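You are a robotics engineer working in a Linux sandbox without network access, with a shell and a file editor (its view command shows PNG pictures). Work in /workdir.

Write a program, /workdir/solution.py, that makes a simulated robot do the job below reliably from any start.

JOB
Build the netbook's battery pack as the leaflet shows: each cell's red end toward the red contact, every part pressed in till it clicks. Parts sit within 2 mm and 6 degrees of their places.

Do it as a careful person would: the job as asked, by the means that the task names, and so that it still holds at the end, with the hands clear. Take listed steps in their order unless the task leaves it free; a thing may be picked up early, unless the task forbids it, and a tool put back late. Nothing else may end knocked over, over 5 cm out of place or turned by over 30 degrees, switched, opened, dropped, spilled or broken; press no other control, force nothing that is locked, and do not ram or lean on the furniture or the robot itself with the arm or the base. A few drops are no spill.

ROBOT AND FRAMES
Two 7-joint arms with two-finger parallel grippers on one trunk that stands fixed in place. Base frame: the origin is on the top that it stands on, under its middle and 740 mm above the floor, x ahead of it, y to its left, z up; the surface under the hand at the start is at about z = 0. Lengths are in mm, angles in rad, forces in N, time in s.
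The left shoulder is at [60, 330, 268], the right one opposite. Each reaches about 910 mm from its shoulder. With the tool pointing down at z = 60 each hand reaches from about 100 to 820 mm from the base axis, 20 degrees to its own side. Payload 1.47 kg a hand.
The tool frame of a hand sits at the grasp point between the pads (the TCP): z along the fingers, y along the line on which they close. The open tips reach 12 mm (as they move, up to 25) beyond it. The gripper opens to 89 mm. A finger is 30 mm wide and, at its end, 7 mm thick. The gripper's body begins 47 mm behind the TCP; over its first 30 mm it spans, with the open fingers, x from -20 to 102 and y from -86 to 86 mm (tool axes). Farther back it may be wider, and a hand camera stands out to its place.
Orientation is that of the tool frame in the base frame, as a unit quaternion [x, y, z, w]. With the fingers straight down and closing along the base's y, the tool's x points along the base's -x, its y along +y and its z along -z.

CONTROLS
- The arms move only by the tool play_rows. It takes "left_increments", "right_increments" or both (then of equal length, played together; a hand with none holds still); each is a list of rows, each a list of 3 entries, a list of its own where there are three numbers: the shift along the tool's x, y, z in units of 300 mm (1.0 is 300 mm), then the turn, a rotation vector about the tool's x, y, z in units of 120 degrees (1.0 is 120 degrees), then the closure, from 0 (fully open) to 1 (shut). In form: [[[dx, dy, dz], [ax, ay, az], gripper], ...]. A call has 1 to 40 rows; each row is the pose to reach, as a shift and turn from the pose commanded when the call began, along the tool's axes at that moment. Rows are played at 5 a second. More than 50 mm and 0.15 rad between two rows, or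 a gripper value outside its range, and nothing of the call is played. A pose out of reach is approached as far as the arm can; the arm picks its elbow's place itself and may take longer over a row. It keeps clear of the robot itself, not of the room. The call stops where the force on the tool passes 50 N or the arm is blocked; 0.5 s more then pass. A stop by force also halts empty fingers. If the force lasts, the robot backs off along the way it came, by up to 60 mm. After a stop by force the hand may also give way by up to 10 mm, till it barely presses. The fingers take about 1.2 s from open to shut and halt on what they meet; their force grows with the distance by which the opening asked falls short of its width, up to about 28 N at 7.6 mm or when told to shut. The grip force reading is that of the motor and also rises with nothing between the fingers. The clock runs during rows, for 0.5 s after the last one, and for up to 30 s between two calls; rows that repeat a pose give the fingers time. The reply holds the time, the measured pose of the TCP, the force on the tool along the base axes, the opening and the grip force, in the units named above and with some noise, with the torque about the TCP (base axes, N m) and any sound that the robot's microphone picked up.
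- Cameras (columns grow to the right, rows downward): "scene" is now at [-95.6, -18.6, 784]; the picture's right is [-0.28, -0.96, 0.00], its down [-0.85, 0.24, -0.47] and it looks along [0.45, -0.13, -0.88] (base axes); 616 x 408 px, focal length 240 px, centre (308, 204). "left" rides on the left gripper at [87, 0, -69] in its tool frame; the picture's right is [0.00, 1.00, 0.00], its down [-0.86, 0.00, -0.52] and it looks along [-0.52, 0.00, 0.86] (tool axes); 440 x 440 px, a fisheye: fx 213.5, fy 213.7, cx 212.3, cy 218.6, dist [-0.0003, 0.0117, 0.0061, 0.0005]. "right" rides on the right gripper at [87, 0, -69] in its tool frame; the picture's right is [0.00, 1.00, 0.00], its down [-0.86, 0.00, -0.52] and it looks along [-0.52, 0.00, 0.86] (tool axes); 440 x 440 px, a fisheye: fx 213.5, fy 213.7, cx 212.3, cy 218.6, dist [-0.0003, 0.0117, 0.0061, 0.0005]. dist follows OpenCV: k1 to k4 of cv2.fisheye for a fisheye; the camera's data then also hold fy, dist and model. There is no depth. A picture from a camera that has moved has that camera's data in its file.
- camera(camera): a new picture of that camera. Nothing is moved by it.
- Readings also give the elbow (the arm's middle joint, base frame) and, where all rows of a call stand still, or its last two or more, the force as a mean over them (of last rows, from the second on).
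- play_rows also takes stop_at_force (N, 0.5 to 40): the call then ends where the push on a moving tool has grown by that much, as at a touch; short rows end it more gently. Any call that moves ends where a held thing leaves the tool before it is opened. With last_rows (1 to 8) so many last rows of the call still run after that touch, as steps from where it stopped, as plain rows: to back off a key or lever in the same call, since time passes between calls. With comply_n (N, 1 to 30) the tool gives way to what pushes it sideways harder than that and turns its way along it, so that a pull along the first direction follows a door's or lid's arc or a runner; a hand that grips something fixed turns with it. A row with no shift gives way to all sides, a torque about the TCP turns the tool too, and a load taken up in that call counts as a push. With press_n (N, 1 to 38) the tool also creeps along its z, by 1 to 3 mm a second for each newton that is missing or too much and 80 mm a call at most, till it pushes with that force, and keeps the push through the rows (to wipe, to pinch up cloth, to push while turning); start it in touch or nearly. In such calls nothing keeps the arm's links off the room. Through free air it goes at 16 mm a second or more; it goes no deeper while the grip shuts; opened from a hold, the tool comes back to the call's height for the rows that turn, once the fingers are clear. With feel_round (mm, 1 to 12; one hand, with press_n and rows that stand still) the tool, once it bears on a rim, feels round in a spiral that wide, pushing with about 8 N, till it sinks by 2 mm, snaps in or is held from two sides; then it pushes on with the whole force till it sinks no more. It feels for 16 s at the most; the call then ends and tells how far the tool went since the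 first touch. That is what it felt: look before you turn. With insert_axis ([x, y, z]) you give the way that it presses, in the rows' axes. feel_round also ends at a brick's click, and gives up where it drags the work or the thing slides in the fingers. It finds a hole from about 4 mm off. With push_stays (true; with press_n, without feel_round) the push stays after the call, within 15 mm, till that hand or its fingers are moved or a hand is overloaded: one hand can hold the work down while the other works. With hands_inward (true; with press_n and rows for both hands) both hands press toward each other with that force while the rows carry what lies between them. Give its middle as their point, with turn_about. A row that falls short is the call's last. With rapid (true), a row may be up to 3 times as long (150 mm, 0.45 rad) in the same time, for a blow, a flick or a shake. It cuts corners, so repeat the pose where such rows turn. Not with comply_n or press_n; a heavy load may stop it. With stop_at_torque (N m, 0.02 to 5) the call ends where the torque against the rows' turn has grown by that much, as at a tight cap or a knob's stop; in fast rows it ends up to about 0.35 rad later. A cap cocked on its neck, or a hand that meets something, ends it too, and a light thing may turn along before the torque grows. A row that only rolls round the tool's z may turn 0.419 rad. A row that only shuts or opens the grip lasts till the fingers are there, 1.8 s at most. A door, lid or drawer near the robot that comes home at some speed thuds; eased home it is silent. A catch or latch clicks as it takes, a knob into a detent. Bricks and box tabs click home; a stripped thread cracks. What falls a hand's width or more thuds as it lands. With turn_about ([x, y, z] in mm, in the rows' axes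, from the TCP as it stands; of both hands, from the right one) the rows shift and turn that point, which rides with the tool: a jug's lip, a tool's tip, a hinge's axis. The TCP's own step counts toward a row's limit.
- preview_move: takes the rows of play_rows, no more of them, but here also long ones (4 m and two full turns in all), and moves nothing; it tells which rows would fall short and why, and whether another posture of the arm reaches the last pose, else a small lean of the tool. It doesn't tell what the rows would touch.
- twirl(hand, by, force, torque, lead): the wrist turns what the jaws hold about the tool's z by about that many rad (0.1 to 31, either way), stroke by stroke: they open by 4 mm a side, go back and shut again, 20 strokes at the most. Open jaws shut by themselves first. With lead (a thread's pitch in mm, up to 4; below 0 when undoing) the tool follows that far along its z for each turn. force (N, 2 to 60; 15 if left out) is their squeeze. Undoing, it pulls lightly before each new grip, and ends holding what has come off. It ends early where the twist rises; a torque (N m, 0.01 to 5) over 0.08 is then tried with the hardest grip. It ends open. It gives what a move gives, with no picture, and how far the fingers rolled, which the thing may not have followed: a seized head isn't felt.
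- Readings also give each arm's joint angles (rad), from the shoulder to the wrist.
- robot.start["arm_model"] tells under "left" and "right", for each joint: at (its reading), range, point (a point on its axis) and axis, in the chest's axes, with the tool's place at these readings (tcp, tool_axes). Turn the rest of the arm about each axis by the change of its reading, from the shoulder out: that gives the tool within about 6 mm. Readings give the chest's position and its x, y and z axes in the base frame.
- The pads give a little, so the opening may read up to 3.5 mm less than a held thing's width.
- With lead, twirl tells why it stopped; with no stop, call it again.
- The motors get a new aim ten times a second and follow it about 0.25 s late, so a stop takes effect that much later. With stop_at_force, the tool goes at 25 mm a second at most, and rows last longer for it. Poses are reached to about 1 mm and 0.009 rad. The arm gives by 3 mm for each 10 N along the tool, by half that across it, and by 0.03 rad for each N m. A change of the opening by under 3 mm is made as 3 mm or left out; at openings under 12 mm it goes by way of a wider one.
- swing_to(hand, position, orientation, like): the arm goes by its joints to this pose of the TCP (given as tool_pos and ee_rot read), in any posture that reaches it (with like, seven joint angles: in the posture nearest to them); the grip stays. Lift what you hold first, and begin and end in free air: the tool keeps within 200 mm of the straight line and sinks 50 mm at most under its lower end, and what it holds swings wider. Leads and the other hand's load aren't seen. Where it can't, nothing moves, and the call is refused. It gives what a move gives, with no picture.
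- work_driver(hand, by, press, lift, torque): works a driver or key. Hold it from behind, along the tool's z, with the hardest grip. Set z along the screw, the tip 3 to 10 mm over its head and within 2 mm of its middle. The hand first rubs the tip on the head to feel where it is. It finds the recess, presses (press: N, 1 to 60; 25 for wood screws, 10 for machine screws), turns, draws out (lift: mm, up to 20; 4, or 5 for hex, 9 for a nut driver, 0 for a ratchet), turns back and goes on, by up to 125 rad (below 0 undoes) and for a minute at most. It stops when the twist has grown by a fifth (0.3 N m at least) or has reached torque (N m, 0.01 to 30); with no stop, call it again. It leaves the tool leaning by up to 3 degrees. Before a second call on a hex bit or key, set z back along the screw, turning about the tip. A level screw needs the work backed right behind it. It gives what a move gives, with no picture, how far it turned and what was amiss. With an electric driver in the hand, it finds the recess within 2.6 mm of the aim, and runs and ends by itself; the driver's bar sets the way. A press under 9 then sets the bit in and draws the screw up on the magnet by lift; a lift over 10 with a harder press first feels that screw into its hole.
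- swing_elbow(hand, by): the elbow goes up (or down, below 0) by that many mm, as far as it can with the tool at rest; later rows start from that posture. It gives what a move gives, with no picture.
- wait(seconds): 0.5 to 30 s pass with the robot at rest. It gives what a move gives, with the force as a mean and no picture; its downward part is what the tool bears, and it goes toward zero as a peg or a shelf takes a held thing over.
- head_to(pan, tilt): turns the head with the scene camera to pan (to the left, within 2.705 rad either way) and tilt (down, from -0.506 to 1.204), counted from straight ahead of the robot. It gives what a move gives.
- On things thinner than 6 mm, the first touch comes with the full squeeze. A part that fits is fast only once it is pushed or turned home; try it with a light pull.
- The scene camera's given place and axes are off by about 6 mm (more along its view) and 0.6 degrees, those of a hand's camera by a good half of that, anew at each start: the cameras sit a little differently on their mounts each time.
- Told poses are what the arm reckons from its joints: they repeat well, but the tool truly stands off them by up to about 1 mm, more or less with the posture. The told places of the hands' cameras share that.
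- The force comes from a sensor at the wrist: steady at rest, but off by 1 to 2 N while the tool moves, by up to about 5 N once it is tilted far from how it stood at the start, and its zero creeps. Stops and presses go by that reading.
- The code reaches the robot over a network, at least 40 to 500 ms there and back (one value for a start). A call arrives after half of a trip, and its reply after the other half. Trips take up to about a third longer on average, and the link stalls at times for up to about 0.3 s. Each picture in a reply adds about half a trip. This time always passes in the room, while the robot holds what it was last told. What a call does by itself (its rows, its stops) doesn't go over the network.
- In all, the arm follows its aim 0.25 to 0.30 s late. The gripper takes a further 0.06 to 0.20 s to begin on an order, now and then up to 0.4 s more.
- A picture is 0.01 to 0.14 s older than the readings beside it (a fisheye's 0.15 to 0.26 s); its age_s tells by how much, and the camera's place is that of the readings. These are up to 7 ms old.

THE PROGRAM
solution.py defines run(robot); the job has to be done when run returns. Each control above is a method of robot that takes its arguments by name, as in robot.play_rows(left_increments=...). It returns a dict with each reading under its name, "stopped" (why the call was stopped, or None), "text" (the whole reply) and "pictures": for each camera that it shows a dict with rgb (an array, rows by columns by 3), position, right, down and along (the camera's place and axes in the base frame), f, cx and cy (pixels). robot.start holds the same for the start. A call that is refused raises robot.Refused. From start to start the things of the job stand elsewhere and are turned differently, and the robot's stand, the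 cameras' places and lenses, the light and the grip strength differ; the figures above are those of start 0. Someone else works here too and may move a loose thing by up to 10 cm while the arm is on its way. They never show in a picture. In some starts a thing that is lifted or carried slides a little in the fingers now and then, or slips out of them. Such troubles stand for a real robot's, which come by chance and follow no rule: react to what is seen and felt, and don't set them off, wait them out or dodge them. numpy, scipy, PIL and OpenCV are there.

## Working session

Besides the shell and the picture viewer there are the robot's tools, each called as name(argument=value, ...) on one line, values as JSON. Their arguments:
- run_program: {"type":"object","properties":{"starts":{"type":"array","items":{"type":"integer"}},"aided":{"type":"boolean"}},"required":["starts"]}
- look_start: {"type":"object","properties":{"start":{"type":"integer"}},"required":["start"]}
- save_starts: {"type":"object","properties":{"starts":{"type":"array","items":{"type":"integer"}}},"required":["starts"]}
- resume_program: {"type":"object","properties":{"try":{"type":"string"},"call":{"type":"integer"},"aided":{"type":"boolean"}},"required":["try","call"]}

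Start 0 reads:
time_s: 0.0
left_tool_pos: [462.6, -14.8, 349.3]
left_ee_rot: [0.0, 1.0, 0.0, 0.0]
left_ft_force: [0.1, 0.0, 0.0]
left_wrist_torque: [0.0, 0.01, 0.0]
left_width: 88.9
left_grip_force: 0.1
left_joint angles: [0.648, 0.19, 0.07, 1.461, -0.012, 1.492, -2.424]
left_elbow: [143.1, 262.9, 545.9]
right_tool_pos: [393.9, -505.8, 331.8]
right_ee_rot: [0.0, 1.0, 0.0, 0.0]
right_ft_force: [0.0, -0.2, 0.0]
right_wrist_torque: [0.02, -0.01, 0.0]
right_width: 88.9
right_grip_force: 0.1
right_joint angles: [-1.124, -0.407, 0.517, 2.084, 0.199, 1.421, 2.468]
right_elbow: [50.9, -252.0, 555.1]
chest position: [0.0, -0.2, 268.1]
chest axes: [[1.0, -0.0002, 0.0], [0.0002, 1.0, 0.0], [0.0, 0.0, 1.0]]
head pan, tilt: [-0.281, 1.082]
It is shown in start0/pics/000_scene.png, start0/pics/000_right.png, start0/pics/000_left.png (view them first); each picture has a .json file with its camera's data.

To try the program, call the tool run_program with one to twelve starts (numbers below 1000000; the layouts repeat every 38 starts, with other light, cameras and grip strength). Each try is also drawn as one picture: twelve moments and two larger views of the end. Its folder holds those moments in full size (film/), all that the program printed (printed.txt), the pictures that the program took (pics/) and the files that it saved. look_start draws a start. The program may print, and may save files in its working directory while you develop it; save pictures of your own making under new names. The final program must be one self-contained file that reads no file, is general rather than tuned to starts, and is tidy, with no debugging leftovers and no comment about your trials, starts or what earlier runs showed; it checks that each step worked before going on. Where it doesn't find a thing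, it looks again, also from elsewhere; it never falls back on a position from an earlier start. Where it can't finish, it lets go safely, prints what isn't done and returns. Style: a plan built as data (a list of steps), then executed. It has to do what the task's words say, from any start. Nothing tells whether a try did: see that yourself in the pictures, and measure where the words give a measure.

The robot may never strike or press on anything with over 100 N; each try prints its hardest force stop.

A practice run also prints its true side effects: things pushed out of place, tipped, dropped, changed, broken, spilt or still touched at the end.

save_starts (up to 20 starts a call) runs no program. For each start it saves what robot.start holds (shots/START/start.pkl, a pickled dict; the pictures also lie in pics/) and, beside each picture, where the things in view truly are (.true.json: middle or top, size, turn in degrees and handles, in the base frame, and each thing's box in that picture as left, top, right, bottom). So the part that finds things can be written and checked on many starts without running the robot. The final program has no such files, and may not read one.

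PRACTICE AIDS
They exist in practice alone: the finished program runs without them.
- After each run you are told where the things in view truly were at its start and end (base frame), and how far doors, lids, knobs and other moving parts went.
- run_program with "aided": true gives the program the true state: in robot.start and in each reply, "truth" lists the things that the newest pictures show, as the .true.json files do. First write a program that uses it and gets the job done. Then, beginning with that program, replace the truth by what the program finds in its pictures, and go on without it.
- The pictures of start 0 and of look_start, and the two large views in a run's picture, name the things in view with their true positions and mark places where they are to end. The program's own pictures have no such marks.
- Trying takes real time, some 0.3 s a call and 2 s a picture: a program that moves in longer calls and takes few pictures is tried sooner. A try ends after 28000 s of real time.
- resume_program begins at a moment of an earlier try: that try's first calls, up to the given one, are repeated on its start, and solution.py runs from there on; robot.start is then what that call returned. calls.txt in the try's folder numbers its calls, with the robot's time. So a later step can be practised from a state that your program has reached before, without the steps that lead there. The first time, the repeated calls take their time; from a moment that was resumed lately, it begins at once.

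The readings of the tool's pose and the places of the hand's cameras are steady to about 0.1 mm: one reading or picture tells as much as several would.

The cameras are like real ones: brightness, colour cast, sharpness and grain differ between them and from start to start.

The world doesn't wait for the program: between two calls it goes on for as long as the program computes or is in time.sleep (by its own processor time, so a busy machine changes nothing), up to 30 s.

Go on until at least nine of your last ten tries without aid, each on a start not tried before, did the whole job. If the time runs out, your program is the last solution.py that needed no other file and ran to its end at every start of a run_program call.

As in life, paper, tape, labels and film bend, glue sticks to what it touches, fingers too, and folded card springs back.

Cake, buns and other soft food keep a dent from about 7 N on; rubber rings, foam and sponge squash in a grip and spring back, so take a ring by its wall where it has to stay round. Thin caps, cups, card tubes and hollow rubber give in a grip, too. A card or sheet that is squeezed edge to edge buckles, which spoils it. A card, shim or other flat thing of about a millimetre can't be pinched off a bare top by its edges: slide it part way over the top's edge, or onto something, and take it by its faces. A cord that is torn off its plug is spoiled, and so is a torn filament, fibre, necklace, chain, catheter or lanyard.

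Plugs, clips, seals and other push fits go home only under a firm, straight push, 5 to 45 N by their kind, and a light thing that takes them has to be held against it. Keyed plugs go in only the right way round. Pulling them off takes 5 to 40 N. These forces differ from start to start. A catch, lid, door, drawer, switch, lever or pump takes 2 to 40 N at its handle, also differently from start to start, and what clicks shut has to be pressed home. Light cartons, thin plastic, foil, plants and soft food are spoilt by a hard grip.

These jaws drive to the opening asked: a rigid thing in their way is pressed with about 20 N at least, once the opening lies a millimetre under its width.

```bash
cd /workdir; ls -laR . | head -50; cat start0/pics/*.json
```

```text
.:
total 16
drwxr-xr-x  4 agent agent 4096 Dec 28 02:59 .
drwxr-xr-x 22 root  root  4096 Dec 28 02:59 ..
drwxr-xr-x  2 agent agent 4096 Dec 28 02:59 pics
drwxr-xr-x  3 agent agent 4096 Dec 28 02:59 start0

./pics:
total 8
drwxr-xr-x 2 agent agent 4096 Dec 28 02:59 .
drwxr-xr-x 4 agent agent 4096 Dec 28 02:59 ..

./start0:
total 12
drwxr-xr-x 3 agent agent 4096 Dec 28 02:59 .
drwxr-xr-x 4 agent agent 4096 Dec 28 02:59 ..
drwxr-xr-x 2 agent agent 4096 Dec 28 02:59 pics

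./start0/pics:
total 856
drwxr-xr-x 2 agent agent   4096 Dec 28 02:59 .
drwxr-xr-x 3 agent agent   4096 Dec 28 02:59 ..
-rw-r--r-- 1 agent agent    269 Jan  1  1970 000_left.json
-rw-r--r-- 1 agent agent 260224 Jan  1  1970 000_left.png
-rw-r--r-- 1 agent agent    270 Jan  1  1970 000_right.json
-rw-r--r-- 1 agent agent 236609 Jan  1  1970 000_right.png
-rw-r--r-- 1 agent agent    195 Jan  1  1970 000_scene.json
-rw-r--r-- 1 agent agent 352661 Jan  1  1970 000_scene.png
{"position": [376.2, -15.0, 420.2], "right": [0.0013, 1.0, -0.0002], "down": [0.8569, -0.001, 0.5156], "along": [0.5156, -0.0008, -0.8569], "f": 213.5, "cx": 212.3, "cy": 218.6, "fy": 213.7, "dist": [-0.0003, 0.0117, 0.0061, 0.0005], "model": "fisheye", "age_s": 0.178}{"position": [306.4, -505.5, 400.8], "right": [0.0014, 1.0, 0.0003], "down": [0.8572, -0.0013, 0.5151], "along": [0.5151, -0.0005, -0.8572], "f": 213.5, "cx": 212.3, "cy": 218.6, "fy": 213.7, "dist": [-0.0003, 0.0117, 0.0061, 0.0005], "model": "fisheye", "age_s": 0.192}{"position": [-95.6, -18.6, 784.0], "right": [-0.277, -0.9609, 0.0], "down": [-0.8488, 0.2447, -0.4687], "along": [0.4504, -0.1298, -0.8833], "f": 239.5, "cx": 308.0, "cy": 204.0, "age_s": 0.025}
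```

View /workdir/start0/pics/000_scene.png

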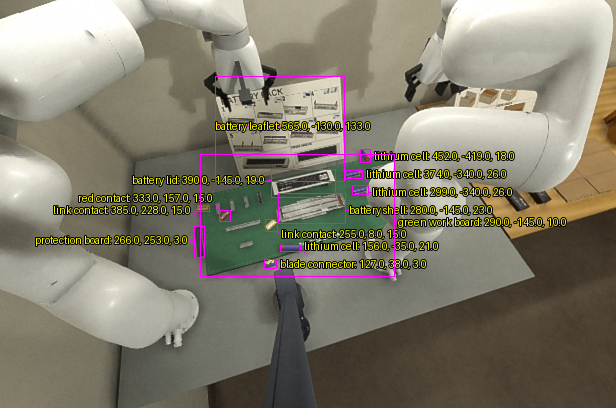

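View /workdir/start0/pics/000_left.png

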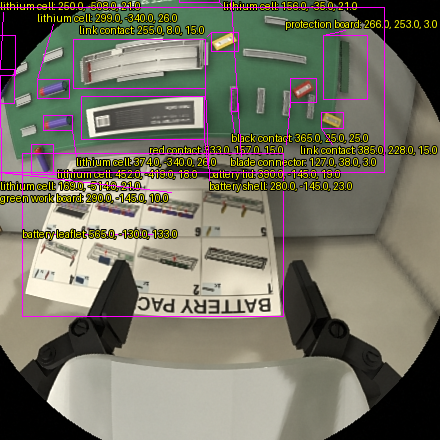

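View /workdir/start0/pics/000_right.png

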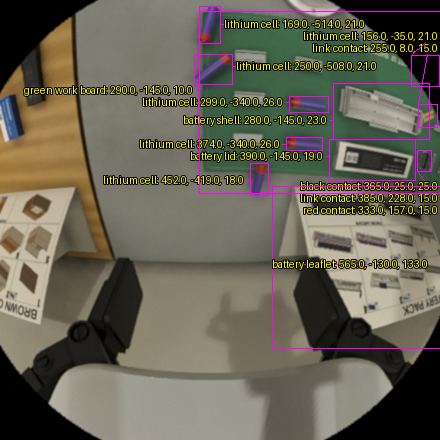

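save_starts(starts=[0,1,2,3,4,5,6,7,8,9,10,11,12,13,14,15,16,17,18,19])

```text
shots/0: start.pkl, pics/000_scene.true.json, pics/000_right.true.json, pics/000_left.true.json
shots/1: start.pkl, pics/000_scene.true.json, pics/000_right.true.json, pics/000_left.true.json
shots/2: start.pkl, pics/000_scene.true.json, pics/000_right.true.json, pics/000_left.true.json
shots/3: start.pkl, pics/000_scene.true.json, pics/000_right.true.json, pics/000_left.true.json
shots/4: start.pkl, pics/000_scene.true.json, pics/000_right.true.json, pics/000_left.true.json
shots/5: start.pkl, pics/000_scene.true.json, pics/000_right.true.json, pics/000_left.true.json
shots/6: start.pkl, pics/000_scene.true.json, pics/000_right.true.json, pics/000_left.true.json
shots/7: start.pkl, pics/000_scene.true.json, pics/000_right.true.json, pics/000_left.true.json
shots/8: start.pkl, pics/000_scene.true.json, pics/000_right.true.json, pics/000_left.true.json
shots/9: start.pkl, pics/000_scene.true.json, pics/000_right.true.json, pics/000_left.true.json
shots/10: start.pkl, pics/000_scene.true.json, pics/000_right.true.json, pics/000_left.true.json
shots/11: start.pkl, pics/000_scene.true.json, pics/000_right.true.json, pics/000_left.true.json
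shots/12: start.pkl, pics/000_scene.true.json, pics/000_right.true.json, pics/000_left.true.json
shots/13: start.pkl, pics/000_scene.true.json, pics/000_right.true.json, pics/000_left.true.json
shots/14: start.pkl, pics/000_scene.true.json, pics/000_right.true.json, pics/000_left.true.json
shots/15: start.pkl, pics/000_scene.true.json, pics/000_right.true.json, pics/000_left.true.json
shots/16: start.pkl, pics/000_scene.true.json, pics/000_right.true.json, pics/000_left.true.json
shots/17: start.pkl, pics/000_scene.true.json, pics/000_right.true.json, pics/000_left.true.json
shots/18: start.pkl, pics/000_scene.true.json, pics/000_right.true.json, pics/000_left.true.json
shots/19: start.pkl, pics/000_scene.true.json, pics/000_right.true.json, pics/000_left.true.json
```

look_start(start=1)

```text
time_s: 0.0
left_tool_pos: [359.3, 155.9, 316.3]
left_ee_rot: [0.0, 1.0, 0.0, 0.0]
left_ft_force: [-0.1, -0.1, 0.1]
left_wrist_torque: [0.01, -0.01, 0.0]
left_width: 88.9
left_grip_force: 0.0
left_joint angles: [1.073, -0.508, -0.428, 2.217, -0.206, 1.398, -2.41]
left_elbow: [31.0, 428.9, 547.1]
right_tool_pos: [425.0, -183.1, 299.4]
right_ee_rot: [0.0, 1.0, 0.0, 0.0]
right_ft_force: [0.2, 0.1, -0.1]
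right_wrist_torque: [-0.01, 0.03, 0.0]
right_width: 88.9
right_grip_force: 0.1
right_joint angles: [1.422, -0.482, -0.85, 2.117, -0.363, 1.368, -2.433]
right_elbow: [83.1, -440.1, 543.9]
chest position: [-0.1, 0.1, 268.0]
chest axes: [[1.0, -0.0002, 0.0], [0.0002, 1.0, 0.0], [0.0, 0.0, 1.0]]
head pan, tilt: [-0.033, 1.115]
pictures: runs/002_start1/pics/000_scene.png, runs/002_start1/pics/000_right.png, runs/002_start1/pics/000_left.png
```

```bash
cd /workdir; ls -R shots/0 runs; cat shots/0/pics/000_scene.true.json; echo; cat shots/0/pics/000_left.true.json; echo; python3 -c "
import pickle
d=pickle.load(open('shots/0/start.pkl','rb'))
for k,v in d.items():
    if k=='pictures':
        for c,p in v.items(): print(c,{a:(b if a!='rgb' else b.shape) for a,b in p.items()})
    else: print(k,v)
"; nproc; free -g; python3 -V; pip list 2>/dev/null
```

```text
runs:
002_start1

runs/002_start1:
pics

runs/002_start1/pics:
000_left.json
000_left.png
000_right.json
000_right.png
000_scene.json
000_scene.png

shots/0:
pics
start.pkl

shots/0/pics:
000_left.json
000_left.png
000_left.true.json
000_right.json
000_right.png
000_right.true.json
000_scene.json
000_scene.png
000_scene.true.json
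{"time_s": 0.0, "things": [{"name": "black contact", "centre": [365.0, 25.0, 25.0], "size": [5.0, 41.0, 19.0], "yaw": -90.0, "tilt": 0, "foot_top_z": [15.0, 34.0]}, {"name": "link contact", "centre": [255.0, 8.0, 15.0], "size": [5.0, 41.0, 19.0], "yaw": -149.0, "tilt": 90, "foot_top_z": [12.0, 17.0], "box": [265, 219, 277, 231]}, {"name": "link contact", "centre": [385.0, 228.0, 15.0], "size": [5.0, 41.0, 19.0], "yaw": 90.0, "tilt": 90, "foot_top_z": [12.0, 17.0], "box": [197, 205, 209, 211]}, {"name": "red contact", "centre": [333.0, 157.0, 15.0], "size": [5.0, 41.0, 19.0], "yaw": 36.0, "tilt": 90, "foot_top_z": [12.0, 17.0], "box": [219, 210, 230, 221]}, {"name": "lithium cell", "centre": [374.0, -340.0, 26.0], "size": [65.0, 18.0, 18.0], "yaw": -90.0, "tilt": 4, "foot_top_z": [16.0, 36.0], "box": [345, 170, 362, 178]}, {"name": "lithium cell", "centre": [452.0, -419.0, 18.0], "size": [65.0, 18.0, 18.0], "yaw": 176.0, "tilt": 21, "foot_top_z": [-2.0, 38.0], "box": [360, 149, 370, 162]}, {"name": "lithium cell", "centre": [299.0, -340.0, 26.0], "size": [65.0, 18.0, 18.0], "yaw": -90.0, "tilt": 4, "foot_top_z": [16.0, 36.0], "box": [352, 185, 368, 194]}, {"name": "lithium cell", "centre": [250.0, -508.0, 21.0], "size": [65.0, 18.0, 18.0], "yaw": 130.0, "tilt": 11, "foot_top_z": [10.0, 32.0]}, {"name": "lithium cell", "centre": [156.0, -35.0, 21.0], "size": [65.0, 18.0, 18.0], "yaw": 74.0, "tilt": 27, "foot_top_z": [9.0, 34.0], "box": [280, 245, 300, 251]}, {"name": "lithium cell", "centre": [169.0, -514.0, 21.0], "size": [65.0, 18.0, 18.0], "yaw": -15.0, "tilt": 11, "foot_top_z": [10.0, 32.0]}, {"name": "protection board", "centre": [266.0, 253.0, 3.0], "size": [110.0, 7.0, 19.0], "yaw": 3.0, "tilt": 90, "foot_top_z": [0.0, 7.0], "box": [194, 226, 204, 257]}, {"name": "blade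 connector", "centre": [127.0, 38.0, 3.0], "size": [34.0, 7.0, 19.0], "yaw": 90.0, "tilt": 90, "foot_top_z": [0.0, 7.0], "box": [264, 259, 276, 268]}, {"name": "battery lid", "centre": [390.0, -145.0, 19.0], "size": [232.0, 58.0, 14.0], "yaw": -90.0, "tilt": 0, "foot_top_z": [12.0, 27.0], "box": [271, 169, 335, 197]}, {"name": "battery leaflet", "centre": [565.0, -130.0, 133.0], "size": [420.0, 193.0, 265.0], "yaw": -90.0, "tilt": 0, "foot_top_z": [0.0, 265.0], "box": [215, 76, 344, 181]}, {"name": "battery shell", "centre": [280.0, -145.0, 23.0], "size": [232.0, 58.0, 22.0], "yaw": -90.0, "tilt": 0, "foot_top_z": [12.0, 34.0], "box": [278, 193, 345, 223]}, {"name": "green work board", "centre": [290.0, -145.0, 10.0], "size": [760.0, 300.0, 20.0], "yaw": -90.0, "tilt": 0, "foot_top_z": [0.0, 20.0], "box": [200, 154, 394, 276]}]}
{"time_s": 0.0, "things": [{"name": "black contact", "centre": [365.0, 25.0, 25.0], "size": [5.0, 41.0, 19.0], "yaw": -90.0, "tilt": 0, "foot_top_z": [15.0, 34.0], "box": [231, 88, 237, 111]}, {"name": "link contact", "centre": [255.0, 8.0, 15.0], "size": [5.0, 41.0, 19.0], "yaw": -149.0, "tilt": 90, "foot_top_z": [12.0, 17.0], "box": [211, 32, 238, 51]}, {"name": "link contact", "centre": [385.0, 228.0, 15.0], "size": [5.0, 41.0, 19.0], "yaw": 90.0, "tilt": 90, "foot_top_z": [12.0, 17.0], "box": [321, 112, 343, 128]}, {"name": "red contact", "centre": [333.0, 157.0, 15.0], "size": [5.0, 41.0, 19.0], "yaw": 36.0, "tilt": 90, "foot_top_z": [12.0, 17.0], "box": [290, 78, 316, 102]}, {"name": "lithium cell", "centre": [374.0, -340.0, 26.0], "size": [65.0, 18.0, 18.0], "yaw": -90.0, "tilt": 4, "foot_top_z": [16.0, 36.0], "box": [43, 115, 72, 130]}, {"name": "lithium cell", "centre": [452.0, -419.0, 18.0], "size": [65.0, 18.0, 18.0], "yaw": 176.0, "tilt":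 21, "foot_top_z": [-2.0, 38.0], "box": [31, 144, 53, 174]}, {"name": "lithium cell", "centre": [299.0, -340.0, 26.0], "size": [65.0, 18.0, 18.0], "yaw": -90.0, "tilt": 4, "foot_top_z": [16.0, 36.0], "box": [37, 79, 69, 98]}, {"name": "lithium cell", "centre": [250.0, -508.0, 21.0], "size": [65.0, 18.0, 18.0], "yaw": 130.0, "tilt": 11, "foot_top_z": [10.0, 32.0], "box": [-7, 69, 14, 103]}, {"name": "lithium cell", "centre": [156.0, -35.0, 21.0], "size": [65.0, 18.0, 18.0], "yaw": 74.0, "tilt": 27, "foot_top_z": [9.0, 34.0], "box": [179, -17, 219, 2]}, {"name": "lithium cell", "centre": [169.0, -514.0, 21.0], "size": [65.0, 18.0, 18.0], "yaw": -15.0, "tilt": 11, "foot_top_z": [10.0, 32.0], "box": [-12, 35, 15, 75]}, {"name": "protection board", "centre": [266.0, 253.0, 3.0], "size": [110.0, 7.0, 19.0], "yaw": 3.0, "tilt": 90, "foot_top_z": [0.0, 7.0], "box": [323, 35, 367, 99]}, {"name": "blade connector", "centre": [127.0, 38.0, 3.0], "size": [34.0, 7.0, 19.0], "yaw": 90.0, "tilt": 90, "foot_top_z": [0.0, 7.0], "box": [230, -21, 252, -11]}, {"name": "battery lid", "centre": [390.0, -145.0, 19.0], "size": [232.0, 58.0, 14.0], "yaw": -90.0, "tilt": 0, "foot_top_z": [12.0, 27.0], "box": [81, 96, 204, 139]}, {"name": "battery leaflet", "centre": [565.0, -130.0, 133.0], "size": [420.0, 193.0, 265.0], "yaw": -90.0, "tilt": 0, "foot_top_z": [0.0, 265.0], "box": [22, 153, 283, 316]}, {"name": "battery shell", "centre": [280.0, -145.0, 23.0], "size": [232.0, 58.0, 22.0], "yaw": -90.0, "tilt": 0, "foot_top_z": [12.0, 34.0], "box": [73, 39, 205, 88]}, {"name": "green work board", "centre": [290.0, -145.0, 10.0], "size": [760.0, 300.0, 20.0], "yaw": -90.0, "tilt": 0, "foot_top_z": [0.0, 20.0], "box": [-34, 7, 384, 172]}]}
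stopped None
text time_s: 0.0
left_tool_pos: [462.6, -14.8, 349.3]
left_ee_rot: [0.0, 1.0, 0.0, 0.0]
left_ft_force: [0.1, 0.0, 0.0]
left_wrist_torque: [0.0, 0.01, 0.0]
left_width: 88.9
left_grip_force: 0.1
left_joint angles: [0.648, 0.19, 0.07, 1.461, -0.012, 1.492, -2.424]
left_elbow: [143.1, 262.9, 545.9]
right_tool_pos: [393.9, -505.8, 331.8]
right_ee_rot: [0.0, 1.0, 0.0, 0.0]
right_ft_force: [0.0, -0.2, 0.0]
right_wrist_torque: [0.02, -0.01, 0.0]
right_width: 88.9
right_grip_force: 0.1
right_joint angles: [-1.124, -0.407, 0.517, 2.084, 0.199, 1.421, 2.468]
right_elbow: [50.9, -252.0, 555.1]
chest position: [0.0, -0.2, 268.1]
chest axes: [[1.0, -0.0002, 0.0], [0.0002, 1.0, 0.0], [0.0, 0.0, 1.0]]
head pan, tilt: [-0.281, 1.082]
time_s 0.0
left_tool_pos [462.6, -14.8, 349.3]
left_ee_rot [0.0, 1.0, 0.0, 0.0]
left_ft_force [0.1, 0.0, 0.0]
left_wrist_torque [0.0, 0.01, 0.0]
left_width 88.9
left_grip_force 0.1
left_joint angles [0.648, 0.19, 0.07, 1.461, -0.012, 1.492, -2.424]
left_elbow [143.1, 262.9, 545.9]
right_tool_pos [393.9, -505.8, 331.8]
right_ee_rot [0.0, 1.0, 0.0, 0.0]
right_ft_force [0.0, -0.2, 0.0]
right_wrist_torque [0.02, -0.01, 0.0]
right_width 88.9
right_grip_force 0.1
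right_joint angles [-1.124, -0.407, 0.517, 2.084, 0.199, 1.421, 2.468]
right_elbow [50.9, -252.0, 555.1]
chest position [0.0, -0.2, 268.1]
chest axes [[1.0, -0.0002, 0.0], [0.0002, 1.0, 0.0], [0.0, 0.0, 1.0]]
head pan, tilt [-0.281, 1.082]
scene {'position': array([-95.6, -18.6, 784. ]), 'right': array([-0.277 , -0.9609,  0.    ]), 'down': array([-0.8488,  0.2447, -0.4687]), 'along': array([ 0.4504, -0.1298, -0.8833]), 'f': 239.5, 'cx': 308.0, 'cy': 204.0, 'age_s': 0.025, 'rgb': (408, 616, 3)}
right {'position': array([ 306.4, -505.5,  400.8]), 'right': array([1.4e-03, 1.0e+00, 3.0e-04]), 'down': array([ 0.8572, -0.0013,  0.5151]), 'along': array([ 5.151e-01, -5.000e-04, -8.572e-01]), 'f': 213.5, 'cx': 212.3, 'cy': 218.6, 'fy': 213.7, 'dist': array([-0.0003,  0.0117,  0.0061,  0.0005]), 'model': 'fisheye', 'age_s': 0.192, 'rgb': (440, 440, 3)}
left {'position': array([376.2, -15. , 420.2]), 'right': array([ 1.3e-03,  1.0e+00, -2.0e-04]), 'down': array([ 0.8569, -0.001 ,  0.5156]), 'along': array([ 5.156e-01, -8.000e-04, -8.569e-01]), 'f': 213.5, 'cx': 212.3, 'cy': 218.6, 'fy': 213.7, 'dist': array([-0.0003,  0.0117,  0.0061,  0.0005]), 'model': 'fisheye', 'age_s': 0.178, 'rgb': (440, 440, 3)}
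arm_model {'left': {'at': [0.64734, 0.18954, 0.07016, 1.46032, -0.01292, 1.49295, -2.42461], 'range': [[-3.05433, 3.05433], [-2.02458, 2.05949], [-3.05433, 3.05433], [-0.05236, 3.15905], [-3.05433, 3.05433], [-1.65806, 3.10669], [-3.05433, 3.05433]], 'point': [[60.0, 330.0, 0.0], [60.0, 330.0, 0.0], [104.0, 296.7, 287.8], [142.8, 262.8, 277.9], [405.4, 35.1, 328.3], [405.4, 35.1, 328.3], [462.6, -14.8, 231.3]], 'axis': [[0.0, 0.0, -1.0], [0.603, 0.7977, 0.0], [-0.1502, 0.1136, -0.9821], [0.6565, 0.7542, -0.0132], [-0.7513, 0.6553, 0.0784], [0.6573, 0.7536, -0.0004], [0.0007, -0.0001, 1.0]], 'slides': [False, False, False, False, False, False, False], 'tcp': [462.5, -14.8, 81.5], 'tool_axes': [[-1.0, 0.0002, 0.0007], [0.0002, 1.0, 0.0001], [-0.0007, 0.0001, -1.0]]}, 'right': {'at': [-1.12382, -0.40649, 0.51662, 2.0834, 0.19879, 1.42035, 2.46877], 'range': [[-3.05433, 3.05433], [-2.02458, 2.05949], [-3.05433, 3.05433], [-0.05236, 3.15905], [-3.05433, 3.05433], [-1.65806, 3.10669], [-3.05433, 3.05433]], 'point': [[60.0, -330.0, 0.0], [60.0, -330.0, 0.0], [9.9, -225.5, 269.2], [51.4, -252.1, 287.2], [334.7, -458.4, 310.7], [334.7, -458.4, 310.7], [394.0, -505.7, 213.6]], 'axis': [[0.0, 0.0, 1.0], [0.9017, 0.4323, 0.0], [-0.1709, 0.3566, 0.9185], [0.5879, 0.785, -0.1953], [0.7729, -0.6163, -0.1508], [0.6234, 0.7819, -0.0002], [-0.0008, 0.0004, -1.0]], 'slides': [False, False, False, False, False, False, False], 'tcp': [393.9, -505.7, 63.8], 'tool_axes': [[-1.0, 0.0003, 0.0008], [0.0003, 1.0, 0.0004], [-0.0008, 0.0004, -1.0]]}}
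2
               total        used        free      shared  buff/cache   available
Mem:               3           0           3           0           0           3
Swap:              0           0           0
Python 3.13.15
```

View /workdir/runs/002_start1/pics/000_scene.png

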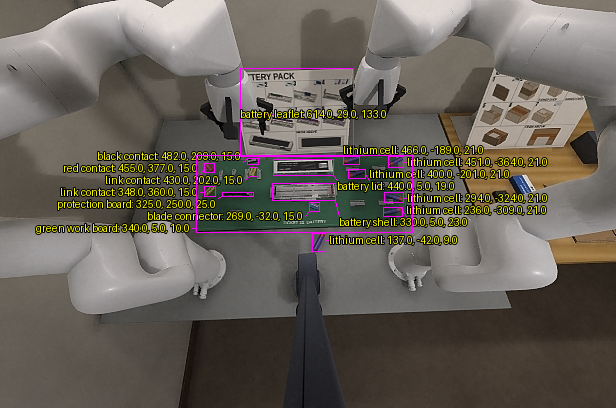

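save_starts(starts=[20,21,22,23,24,25,26,27,28,29,30,31,32,33,34,35,36,37,38,39])

```text
shots/20: start.pkl, pics/000_scene.true.json, pics/000_right.true.json, pics/000_left.true.json
shots/21: start.pkl, pics/000_scene.true.json, pics/000_right.true.json, pics/000_left.true.json
shots/22: start.pkl, pics/000_scene.true.json, pics/000_right.true.json, pics/000_left.true.json
shots/23: start.pkl, pics/000_scene.true.json, pics/000_right.true.json, pics/000_left.true.json
shots/24: start.pkl, pics/000_scene.true.json, pics/000_right.true.json, pics/000_left.true.json
shots/25: start.pkl, pics/000_scene.true.json, pics/000_right.true.json, pics/000_left.true.json
shots/26: start.pkl, pics/000_scene.true.json, pics/000_right.true.json, pics/000_left.true.json
shots/27: start.pkl, pics/000_scene.true.json, pics/000_right.true.json, pics/000_left.true.json
shots/28: start.pkl, pics/000_scene.true.json, pics/000_right.true.json, pics/000_left.true.json
shots/29: start.pkl, pics/000_scene.true.json, pics/000_right.true.json, pics/000_left.true.json
shots/30: start.pkl, pics/000_scene.true.json, pics/000_right.true.json, pics/000_left.true.json
shots/31: start.pkl, pics/000_scene.true.json, pics/000_right.true.json, pics/000_left.true.json
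shots/32: start.pkl, pics/000_scene.true.json, pics/000_right.true.json, pics/000_left.true.json
shots/33: start.pkl, pics/000_scene.true.json, pics/000_right.true.json, pics/000_left.true.json
shots/34: start.pkl, pics/000_scene.true.json, pics/000_right.true.json, pics/000_left.true.json
shots/35: start.pkl, pics/000_scene.true.json, pics/000_right.true.json, pics/000_left.true.json
shots/36: start.pkl, pics/000_scene.true.json, pics/000_right.true.json, pics/000_left.true.json
shots/37: start.pkl, pics/000_scene.true.json, pics/000_right.true.json, pics/000_left.true.json
shots/38: start.pkl, pics/000_scene.true.json, pics/000_right.true.json, pics/000_left.true.json
shots/39: start.pkl, pics/000_scene.true.json, pics/000_right.true.json, pics/000_left.true.json
```

```bash
cd /workdir; cat > summ.py <<'E'
import json,sys,glob,numpy as np
def truth(s):
    seen=[]
    for c in ['scene','left','right']:
        for t in json.load(open(f'shots/{s}/pics/000_{c}.true.json'))['things']:
            if not any(u['name']==t['name'] and u['centre']==t['centre'] for u in seen): seen.append(t)
    return seen
if __name__=='__main__':
  for s in map(int,sys.argv[1:]):
    T=truth(s)
    print('---',s)
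    for t in sorted(T,key=lambda t:t['name']):
        print('  ',t['name'],t['centre'],t['yaw'],t['tilt'],t['foot_top_z'], {k:v for k,v in t.items() if k not in('name','centre','yaw','tilt','foot_top_z','box','size')} or '')
E
python3 summ.py 1 2 3 4 5 6 7
```

```text
--- 1
   battery leaflet [614.0, 29.0, 133.0] -89.0 0 [0.0, 265.0] 
   battery lid [440.0, 5.0, 19.0] -90.0 0 [12.0, 27.0] 
   battery shell [330.0, 5.0, 23.0] -90.0 0 [12.0, 34.0] 
   black contact [482.0, 209.0, 15.0] 8.0 90 [12.0, 17.0] 
   blade connector [269.0, -32.0, 15.0] 64.0 90 [12.0, 19.0] 
   green work board [340.0, 5.0, 10.0] -90.0 0 [0.0, 20.0] 
   link contact [430.0, 202.0, 15.0] 74.0 90 [12.0, 17.0] 
   link contact [348.0, 360.0, 15.0] 52.0 90 [12.0, 17.0] 
   lithium cell [400.0, -201.0, 21.0] 109.0 164 [10.0, 33.0] 
   lithium cell [451.0, -364.0, 21.0] 119.0 11 [10.0, 32.0] 
   lithium cell [466.0, -189.0, 21.0] 108.0 11 [10.0, 32.0] 
   lithium cell [294.0, -324.0, 21.0] -112.0 9 [11.0, 32.0] 
   lithium cell [137.0, -42.0, 9.0] -30.0 52 [-4.0, 22.0] 
   lithium cell [236.0, -309.0, 21.0] -78.0 4 [12.0, 31.0] 
   protection board [325.0, 250.0, 25.0] -90.0 0 [15.0, 34.0] 
   red contact [455.0, 377.0, 15.0] 49.0 90 [12.0, 17.0] 
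--- 2
   battery leaflet [605.0, -45.0, 133.0] -90.0 0 [0.0, 265.0] 
   battery lid [440.0, -45.0, 19.0] -90.0 0 [12.0, 27.0] 
   battery shell [330.0, -45.0, 23.0] -90.0 0 [12.0, 34.0] 
   black contact [416.0, 148.0, 15.0] -106.0 90 [12.0, 17.0] 
   blade connector [264.0, -27.0, 15.0] -37.0 90 [12.0, 19.0] 
   green work board [340.0, -45.0, 10.0] -90.0 0 [0.0, 20.0] 
   link contact [358.0, 137.0, 15.0] -21.0 90 [12.0, 17.0] 
   link contact [417.0, 248.0, 15.0] -108.0 90 [12.0, 17.0] 
   lithium cell [424.0, -240.0, 26.0] -90.0 4 [16.0, 36.0] 
   lithium cell [392.0, -313.0, 21.0] 118.0 175 [11.0, 31.0] 
   lithium cell [349.0, -240.0, 26.0] -90.0 3 [16.0, 36.0] 
   lithium cell [488.0, -394.0, 21.0] 151.0 11 [10.0, 32.0] 
   lithium cell [175.0, -166.0, 9.0] -83.0 11 [-2.0, 20.0] 
   lithium cell [227.0, -402.0, 21.0] 9.0 25 [9.0, 34.0] 
   protection board [440.0, 203.0, 15.0] 5.0 90 [12.0, 19.0] 
   red contact [325.0, 293.0, 15.0] -157.0 90 [12.0, 17.0] 
--- 3
   battery leaflet [565.0, -83.0, 133.0] -91.0 0 [0.0, 265.0] 
   battery lid [374.0, -76.0, 19.0] 88.0 0 [12.0, 27.0] 
   battery shell [280.0, -95.0, 23.0] -90.0 0 [12.0, 34.0] 
   black contact [247.0, 58.0, 15.0] -81.0 90 [12.0, 17.0] 
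   blade connector [191.0, -5.0, 15.0] 43.0 90 [12.0, 19.0] 
   green work board [290.0, -95.0, 10.0] -90.0 0 [0.0, 20.0] 
   link contact [239.0, 116.0, 15.0] -116.0 90 [12.0, 17.0] 
   link contact [353.0, 301.0, 3.0] -103.0 90 [0.0, 5.0] 
   lithium cell [330.0, -267.0, 21.0] 81.0 180 [12.0, 31.0] 
   lithium cell [471.0, -398.0, 9.0] 83.0 56 [-3.0, 22.0] 
   lithium cell [299.0, -290.0, 26.0] -90.0 3 [16.0, 36.0] 
   lithium cell [333.0, -379.0, 21.0] -47.0 11 [10.0, 32.0] 
   lithium cell [116.0, -153.0, 16.0] 1.0 17 [-2.0, 34.0] 
   lithium cell [183.0, -213.0, 21.0] 177.0 11 [10.0, 32.0] 
   protection board [378.0, 206.0, 15.0] 14.0 90 [12.0, 19.0] 
   red contact [299.0, 240.0, 15.0] 154.0 90 [12.0, 17.0] 
--- 4
   battery leaflet [615.0, -49.0, 133.0] -90.0 0 [0.0, 265.0] 
   battery lid [440.0, -45.0, 19.0] -90.0 0 [12.0, 27.0] 
   battery shell [330.0, -45.0, 23.0] -90.0 0 [12.0, 34.0] 
   black contact [461.0, 106.0, 15.0] -76.0 90 [12.0, 17.0] 
   blade connector [176.0, 95.0, 3.0] -95.0 90 [0.0, 7.0] 
   green work board [340.0, -45.0, 10.0] -90.0 0 [0.0, 20.0] 
   link contact [470.0, 173.0, 15.0] -51.0 90 [12.0, 17.0] 
   link contact [378.0, 234.0, 15.0] 130.0 90 [12.0, 17.0] 
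   lithium cell [416.0, -202.0, 21.0] -4.0 24 [9.0, 33.0] 
   lithium cell [313.0, -356.0, 21.0] 88.0 132 [8.0, 34.0] 
   lithium cell [349.0, -240.0, 26.0] -90.0 3 [16.0, 36.0] 
   lithium cell [411.0, -454.0, 9.0] -4.0 124 [-4.0, 22.0] 
   lithium cell [193.0, -180.0, 21.0] -109.0 102 [10.0, 32.0] 
   lithium cell [208.0, -371.0, 21.0] 117.0 11 [10.0, 32.0] 
   protection board [339.0, 331.0, 15.0] -8.0 90 [12.0, 19.0] 
   red contact [304.0, 245.0, 15.0] -170.0 90 [12.0, 17.0] 
--- 5
   battery leaflet [610.0, -39.0, 133.0] -90.0 0 [0.0, 265.0] 
   battery lid [440.0, -45.0, 19.0] -90.0 0 [12.0, 27.0] 
   battery shell [330.0, -45.0, 23.0] -90.0 0 [12.0, 34.0] 
   black contact [389.0, 150.0, 15.0] 88.0 90 [12.0, 17.0] 
   blade connector [264.0, 145.0, 15.0] -150.0 90 [12.0, 19.0] 
   green work board [340.0, -45.0, 10.0] -90.0 0 [0.0, 20.0] 
   link contact [339.0, 130.0, 15.0] 167.0 90 [12.0, 17.0] 
   link contact [353.0, 312.0, 15.0] 155.0 90 [12.0, 17.0] 
   lithium cell [434.0, -192.0, 21.0] 175.0 11 [10.0, 32.0] 
   lithium cell [442.0, -420.0, 21.0] 18.0 11 [10.0, 32.0] 
   lithium cell [349.0, -240.0, 26.0] -90.0 3 [16.0, 36.0] 
   lithium cell [304.0, -471.0, 9.0] 122.0 127 [-4.0, 22.0] 
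   lithium cell [223.0, -197.0, 21.0] 122.0 3 [12.0, 31.0] 
   lithium cell [192.0, -350.0, 21.0] 17.0 11 [10.0, 32.0] 
   protection board [474.0, 302.0, 15.0] -86.0 90 [12.0, 19.0] 
   red contact [299.0, 294.0, 15.0] 4.0 90 [12.0, 17.0] 
--- 6
   battery leaflet [609.0, 50.0, 133.0] -88.0 0 [0.0, 265.0] 
   battery lid [444.0, 21.0, 19.0] 93.0 0 [12.0, 27.0] 
   battery shell [330.0, 5.0, 23.0] -90.0 0 [12.0, 34.0] 
   black contact [385.0, 155.0, 15.0] 71.0 90 [12.0, 17.0] 
   blade connector [243.0, 107.0, 15.0] -142.0 90 [12.0, 19.0] 
   green work board [340.0, 5.0, 10.0] -90.0 0 [0.0, 20.0] 
   link contact [361.0, 205.0, 15.0] -61.0 90 [12.0, 17.0] 
   link contact [405.0, 302.0, 15.0] -107.0 90 [12.0, 17.0] 
   lithium cell [424.0, -190.0, 26.0] -90.0 3 [16.0, 36.0] 
   lithium cell [472.0, -315.0, 21.0] -130.0 12 [10.0, 32.0] 
   lithium cell [300.0, -168.0, 21.0] -51.0 145 [8.0, 34.0] 
   lithium cell [342.0, -385.0, 18.0] 100.0 162 [0.0, 37.0] 
   lithium cell [152.0, 11.0, 9.0] -14.0 11 [-2.0, 20.0] 
   lithium cell [212.0, -113.0, 21.0] -19.0 11 [10.0, 32.0] 
   protection board [487.0, 378.0, 15.0] 112.0 90 [12.0, 19.0] 
   red contact [357.0, 289.0, 15.0] -25.0 90 [12.0, 17.0] 
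--- 7
   battery leaflet [605.0, -45.0, 133.0] -90.0 0 [0.0, 265.0] 
   battery lid [440.0, -45.0, 19.0] -90.0 0 [12.0, 27.0] 
   battery shell [330.0, -45.0, 23.0] -90.0 0 [12.0, 34.0] 
   black contact [326.0, 125.0, 15.0] 74.0 90 [12.0, 17.0] 
   blade connector [270.0, -66.0, 15.0] 170.0 90 [12.0, 19.0] 
   green work board [340.0, -45.0, 10.0] -90.0 0 [0.0, 20.0] 
   link contact [415.0, 175.0, 25.0] -90.0 0 [15.0, 34.0] 
   link contact [364.0, 251.0, 15.0] 13.0 90 [12.0, 17.0] 
   lithium cell [426.0, -240.0, 26.0] -90.0 3 [16.0, 36.0] 
   lithium cell [423.0, -389.0, 24.0] 86.0 13 [10.0, 38.0] 
   lithium cell [329.0, -206.0, 21.0] -154.0 11 [10.0, 32.0] 
   lithium cell [485.0, -334.0, 21.0] 81.0 11 [10.0, 32.0] 
   lithium cell [235.0, 26.0, 21.0] 75.0 11 [10.0, 32.0] 
   lithium cell [215.0, -368.0, 21.0] -29.0 146 [8.0, 34.0] 
   protection board [328.0, 347.0, 13.0] 37.0 79 [0.0, 26.0] 
   red contact [481.0, 323.0, 15.0] 40.0 90 [12.0, 17.0] 
```

```bash
cd /workdir; python3 -c "
from PIL import Image
ims=[Image.open(f'shots/0/pics/000_{c}.png').convert('RGB') for c in ['left','right']]
W=Image.new('RGB',(1760,880))
for i,m in enumerate(ims): W.paste(m.resize((880,880),Image.LANCZOS),(880*i,0))
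W.save('pics/a.png')
m=Image.open('shots/0/pics/000_scene.png').crop((180,60,420,300)).resize((1200,1200),Image.LANCZOS); m.save('pics/b.png')
"; python3 - <<'E'
import sys; sys.path.insert(0,'/workdir')
import os; os.chdir('/workdir')
from summ import truth
import pickle
for s in range(40):
    T=truth(s)
    g=lambda n:[t for t in T if t['name']==n]
    d=pickle.load(open(f'shots/{s}/start.pkl','rb'))
    f=lambda n:[(t['centre'],t['yaw']) for t in g(n)]
    print(s,len(T),f('green work board'),f('battery shell'),f('battery lid'),f('battery leaflet'),d['left_tool_pos'],d['right_tool_pos'])
print(set(t['name'] for s in range(40) for t in truth(s)))
E
```

```text
0 16 [([290.0, -145.0, 10.0], -90.0)] [([280.0, -145.0, 23.0], -90.0)] [([390.0, -145.0, 19.0], -90.0)] [([565.0, -130.0, 133.0], -90.0)] [462.6, -14.8, 349.3] [393.9, -505.8, 331.8]
1 16 [([340.0, 5.0, 10.0], -90.0)] [([330.0, 5.0, 23.0], -90.0)] [([440.0, 5.0, 19.0], -90.0)] [([614.0, 29.0, 133.0], -89.0)] [359.3, 155.9, 316.3] [425.0, -183.1, 299.4]
2 16 [([340.0, -45.0, 10.0], -90.0)] [([330.0, -45.0, 23.0], -90.0)] [([440.0, -45.0, 19.0], -90.0)] [([605.0, -45.0, 133.0], -90.0)] [385.6, 68.8, 317.8] [383.9, -257.7, 343.3]
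3 16 [([290.0, -95.0, 10.0], -90.0)] [([280.0, -95.0, 23.0], -90.0)] [([374.0, -76.0, 19.0], 88.0)] [([565.0, -83.0, 133.0], -91.0)] [386.9, 60.2, 317.7] [498.0, -320.0, 249.5]
4 16 [([340.0, -45.0, 10.0], -90.0)] [([330.0, -45.0, 23.0], -90.0)] [([440.0, -45.0, 19.0], -90.0)] [([615.0, -49.0, 133.0], -90.0)] [385.3, 69.3, 332.0] [347.0, -181.3, 336.0]
5 16 [([340.0, -45.0, 10.0], -90.0)] [([330.0, -45.0, 23.0], -90.0)] [([440.0, -45.0, 19.0], -90.0)] [([610.0, -39.0, 133.0], -90.0)] [377.3, 106.9, 299.5] [417.2, -200.7, 259.5]
6 16 [([340.0, 5.0, 10.0], -90.0)] [([330.0, 5.0, 23.0], -90.0)] [([444.0, 21.0, 19.0], 93.0)] [([609.0, 50.0, 133.0], -88.0)] [469.8, 318.1, 274.6] [376.4, -107.5, 326.7]
7 16 [([340.0, -45.0, 10.0], -90.0)] [([330.0, -45.0, 23.0], -90.0)] [([440.0, -45.0, 19.0], -90.0)] [([605.0, -45.0, 133.0], -90.0)] [426.3, 179.4, 269.4] [386.4, -254.4, 344.6]
8 16 [([340.0, -95.0, 10.0], -90.0)] [([330.0, -95.0, 23.0], -90.0)] [([440.0, -95.0, 19.0], -90.0)] [([605.0, -95.0, 133.0], -90.0)] [453.5, 91.7, 269.6] [379.9, -264.4, 330.6]
9 16 [([340.0, 55.0, 10.0], -90.0)] [([330.0, 55.0, 23.0], -90.0)] [([440.0, 55.0, 19.0], -90.0)] [([605.0, 55.0, 133.0], -90.0)] [457.7, 271.6, 273.4] [375.6, -111.4, 295.8]
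10 16 [([290.0, -95.0, 10.0], -90.0)] [([280.0, -95.0, 23.0], -90.0)] [([390.0, -95.0, 19.0], -90.0)] [([557.0, -91.0, 133.0], -89.0)] [379.2, 98.5, 320.8] [416.7, -333.8, 254.1]
11 16 [([340.0, 5.0, 10.0], -90.0)] [([330.0, 5.0, 23.0], -90.0)] [([440.0, 5.0, 19.0], -90.0)] [([609.0, 2.0, 133.0], -91.0)] [408.9, 216.4, 293.9] [406.4, -222.4, 270.5]
12 15 [([290.0, -95.0, 10.0], -90.0)] [([280.0, -95.0, 23.0], -90.0)] [([390.0, -95.0, 19.0], -90.0)] [([556.0, -86.0, 133.0], -90.0)] [542.9, 87.0, 357.0] [491.9, -363.1, 253.0]
13 16 [([340.0, -145.0, 10.0], -90.0)] [([330.0, -145.0, 23.0], -90.0)] [([440.0, -145.0, 19.0], -90.0)] [([605.0, -145.0, 133.0], -90.0)] [389.3, 43.1, 287.0] [420.3, -329.0, 265.3]
14 16 [([340.0, -45.0, 10.0], -90.0)] [([330.0, -45.0, 23.0], -90.0)] [([440.0, -45.0, 19.0], -90.0)] [([613.0, -55.0, 133.0], -89.0)] [358.5, 157.9, 318.5] [361.2, -151.1, 352.3]
15 16 [([340.0, 5.0, 10.0], -90.0)] [([330.0, 5.0, 23.0], -90.0)] [([440.0, 5.0, 19.0], -90.0)] [([610.0, -16.0, 133.0], -90.0)] [363.7, 286.1, 322.4] [383.4, -77.9, 316.6]
16 16 [([290.0, -45.0, 10.0], -90.0)] [([280.0, -45.0, 23.0], -90.0)] [([390.0, -45.0, 19.0], -90.0)] [([560.0, -30.0, 133.0], -90.0)] [366.8, 139.5, 317.6] [438.7, -146.4, 263.2]
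17 16 [([340.0, 55.0, 10.0], -90.0)] [([330.0, 55.0, 23.0], -90.0)] [([440.0, 55.0, 19.0], -90.0)] [([614.0, 46.0, 133.0], -89.0)] [366.3, 283.6, 320.1] [387.5, -56.5, 278.2]
18 16 [([340.0, -45.0, 10.0], -90.0)] [([330.0, -45.0, 23.0], -90.0)] [([440.0, -45.0, 19.0], -90.0)] [([609.0, -41.0, 133.0], -91.0)] [434.1, 159.3, 300.8] [428.1, -175.5, 285.7]
19 16 [([340.0, 5.0, 10.0], -90.0)] [([330.0, 5.0, 23.0], -90.0)] [([440.0, 5.0, 19.0], -90.0)] [([605.0, 5.0, 133.0], -90.0)] [429.2, 171.8, 304.0] [441.9, -137.5, 272.1]
20 16 [([340.0, 55.0, 10.0], -90.0)] [([330.0, 55.0, 23.0], -90.0)] [([440.0, 55.0, 19.0], -90.0)] [([605.0, 55.0, 133.0], -90.0)] [409.6, 215.8, 273.8] [446.6, -121.9, 256.1]
21 16 [([340.0, -45.0, 10.0], -90.0)] [([330.0, -45.0, 23.0], -90.0)] [([440.0, -45.0, 19.0], -90.0)] [([613.0, -29.0, 133.0], -90.0)] [379.3, 97.9, 304.5] [385.2, -256.9, 304.5]
22 16 [([290.0, -145.0, 10.0], -90.0)] [([280.0, -145.0, 23.0], -90.0)] [([359.0, -139.0, 19.0], -88.0)] [([555.0, -145.0, 133.0], -90.0)] [462.3, 3.5, 311.6] [387.8, -510.5, 305.1]
23 16 [([290.0, -95.0, 10.0], -90.0)] [([280.0, -95.0, 23.0], -90.0)] [([390.0, -95.0, 19.0], -90.0)] [([555.0, -95.0, 133.0], -90.0)] [463.7, 3.1, 248.7] [354.7, -399.2, 325.9]
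24 16 [([340.0, 55.0, 10.0], -90.0)] [([330.0, 55.0, 23.0], -90.0)] [([440.0, 55.0, 19.0], -90.0)] [([610.0, 57.0, 133.0], -89.0)] [332.5, 206.5, 357.1] [380.8, -91.6, 333.1]
25 16 [([290.0, 5.0, 10.0], -90.0)] [([280.0, 5.0, 23.0], -90.0)] [([390.0, 5.0, 19.0], -90.0)] [([556.0, 74.0, 133.0], -90.0)] [441.7, 138.7, 267.4] [416.8, -202.5, 251.0]
26 16 [([340.0, -45.0, 10.0], -90.0)] [([330.0, -45.0, 23.0], -90.0)] [([443.0, -18.0, 19.0], 91.0)] [([609.0, -104.0, 133.0], -89.0)] [366.6, 137.6, 349.3] [357.6, -159.9, 337.0]
27 16 [([340.0, -45.0, 10.0], -90.0)] [([330.0, -45.0, 23.0], -90.0)] [([440.0, -45.0, 19.0], -90.0)] [([603.0, -86.0, 133.0], -90.0)] [370.7, 125.7, 300.5] [428.9, -174.2, 274.4]
28 16 [([340.0, -45.0, 10.0], -90.0)] [([330.0, -45.0, 23.0], -90.0)] [([440.0, -45.0, 19.0], -90.0)] [([611.0, -39.0, 133.0], -89.0)] [381.5, 84.8, 302.3] [395.9, -239.6, 270.1]
29 16 [([340.0, 55.0, 10.0], -90.0)] [([330.0, 55.0, 23.0], -90.0)] [([440.0, 55.0, 19.0], -90.0)] [([607.0, 31.0, 133.0], -90.0)] [376.9, 269.3, 352.8] [530.6, -69.1, 270.4]
30 16 [([340.0, -45.0, 10.0], -90.0)] [([330.0, -45.0, 23.0], -90.0)] [([440.0, -45.0, 19.0], -90.0)] [([607.0, -40.0, 133.0], -89.0)] [367.0, 136.9, 341.1] [391.8, -245.9, 312.3]
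31 16 [([290.0, 55.0, 10.0], -90.0)] [([280.0, 55.0, 23.0], -90.0)] [([390.0, 55.0, 19.0], -90.0)] [([557.0, 59.0, 133.0], -90.0)] [361.9, 287.8, 354.9] [461.8, -22.2, 256.8]
32 16 [([340.0, -45.0, 10.0], -90.0)] [([330.0, -45.0, 23.0], -90.0)] [([420.0, -41.0, 19.0], -82.0)] [([605.0, -45.0, 133.0], -90.0)] [363.0, 146.9, 333.4] [405.2, -223.3, 281.2]
33 16 [([340.0, -95.0, 10.0], -90.0)] [([330.0, -95.0, 23.0], -90.0)] [([440.0, -95.0, 19.0], -90.0)] [([605.0, -95.0, 133.0], -90.0)] [453.9, 89.8, 271.3] [371.1, -276.0, 337.5]
34 16 [([340.0, -95.0, 10.0], -90.0)] [([330.0, -95.0, 23.0], -90.0)] [([440.0, -95.0, 19.0], -90.0)] [([612.0, -64.0, 133.0], -91.0)] [382.7, 81.8, 292.6] [344.1, -309.3, 336.5]
35 16 [([290.0, -45.0, 10.0], -90.0)] [([280.0, -45.0, 23.0], -90.0)] [([390.0, -45.0, 19.0], -90.0)] [([559.0, -34.0, 133.0], -91.0)] [361.1, 152.5, 356.4] [358.3, -157.9, 327.7]
36 16 [([340.0, -95.0, 10.0], -90.0)] [([330.0, -95.0, 23.0], -90.0)] [([440.0, -95.0, 19.0], -90.0)] [([604.0, -104.0, 133.0], -90.0)] [385.5, 69.1, 347.9] [487.6, -359.8, 272.3]
37 16 [([340.0, -145.0, 10.0], -90.0)] [([330.0, -145.0, 23.0], -90.0)] [([440.0, -145.0, 19.0], -90.0)] [([605.0, -145.0, 133.0], -90.0)] [389.9, 33.4, 323.3] [366.3, -282.6, 333.6]
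38 16 [([290.0, -145.0, 10.0], -90.0)] [([280.0, -145.0, 23.0], -90.0)] [([390.0, -145.0, 19.0], -90.0)] [([565.0, -130.0, 133.0], -90.0)] [458.1, -65.9, 227.2] [373.7, -517.3, 312.1]
39 16 [([340.0, 5.0, 10.0], -90.0)] [([330.0, 5.0, 23.0], -90.0)] [([440.0, 5.0, 19.0], -90.0)] [([614.0, 29.0, 133.0], -89.0)] [425.4, 182.5, 257.7] [414.9, -205.1, 285.3]
{'battery leaflet', 'protection board', 'red contact', 'green work board', 'link contact', 'battery lid', 'lithium cell', 'blade connector', 'battery shell', 'black contact'}
```

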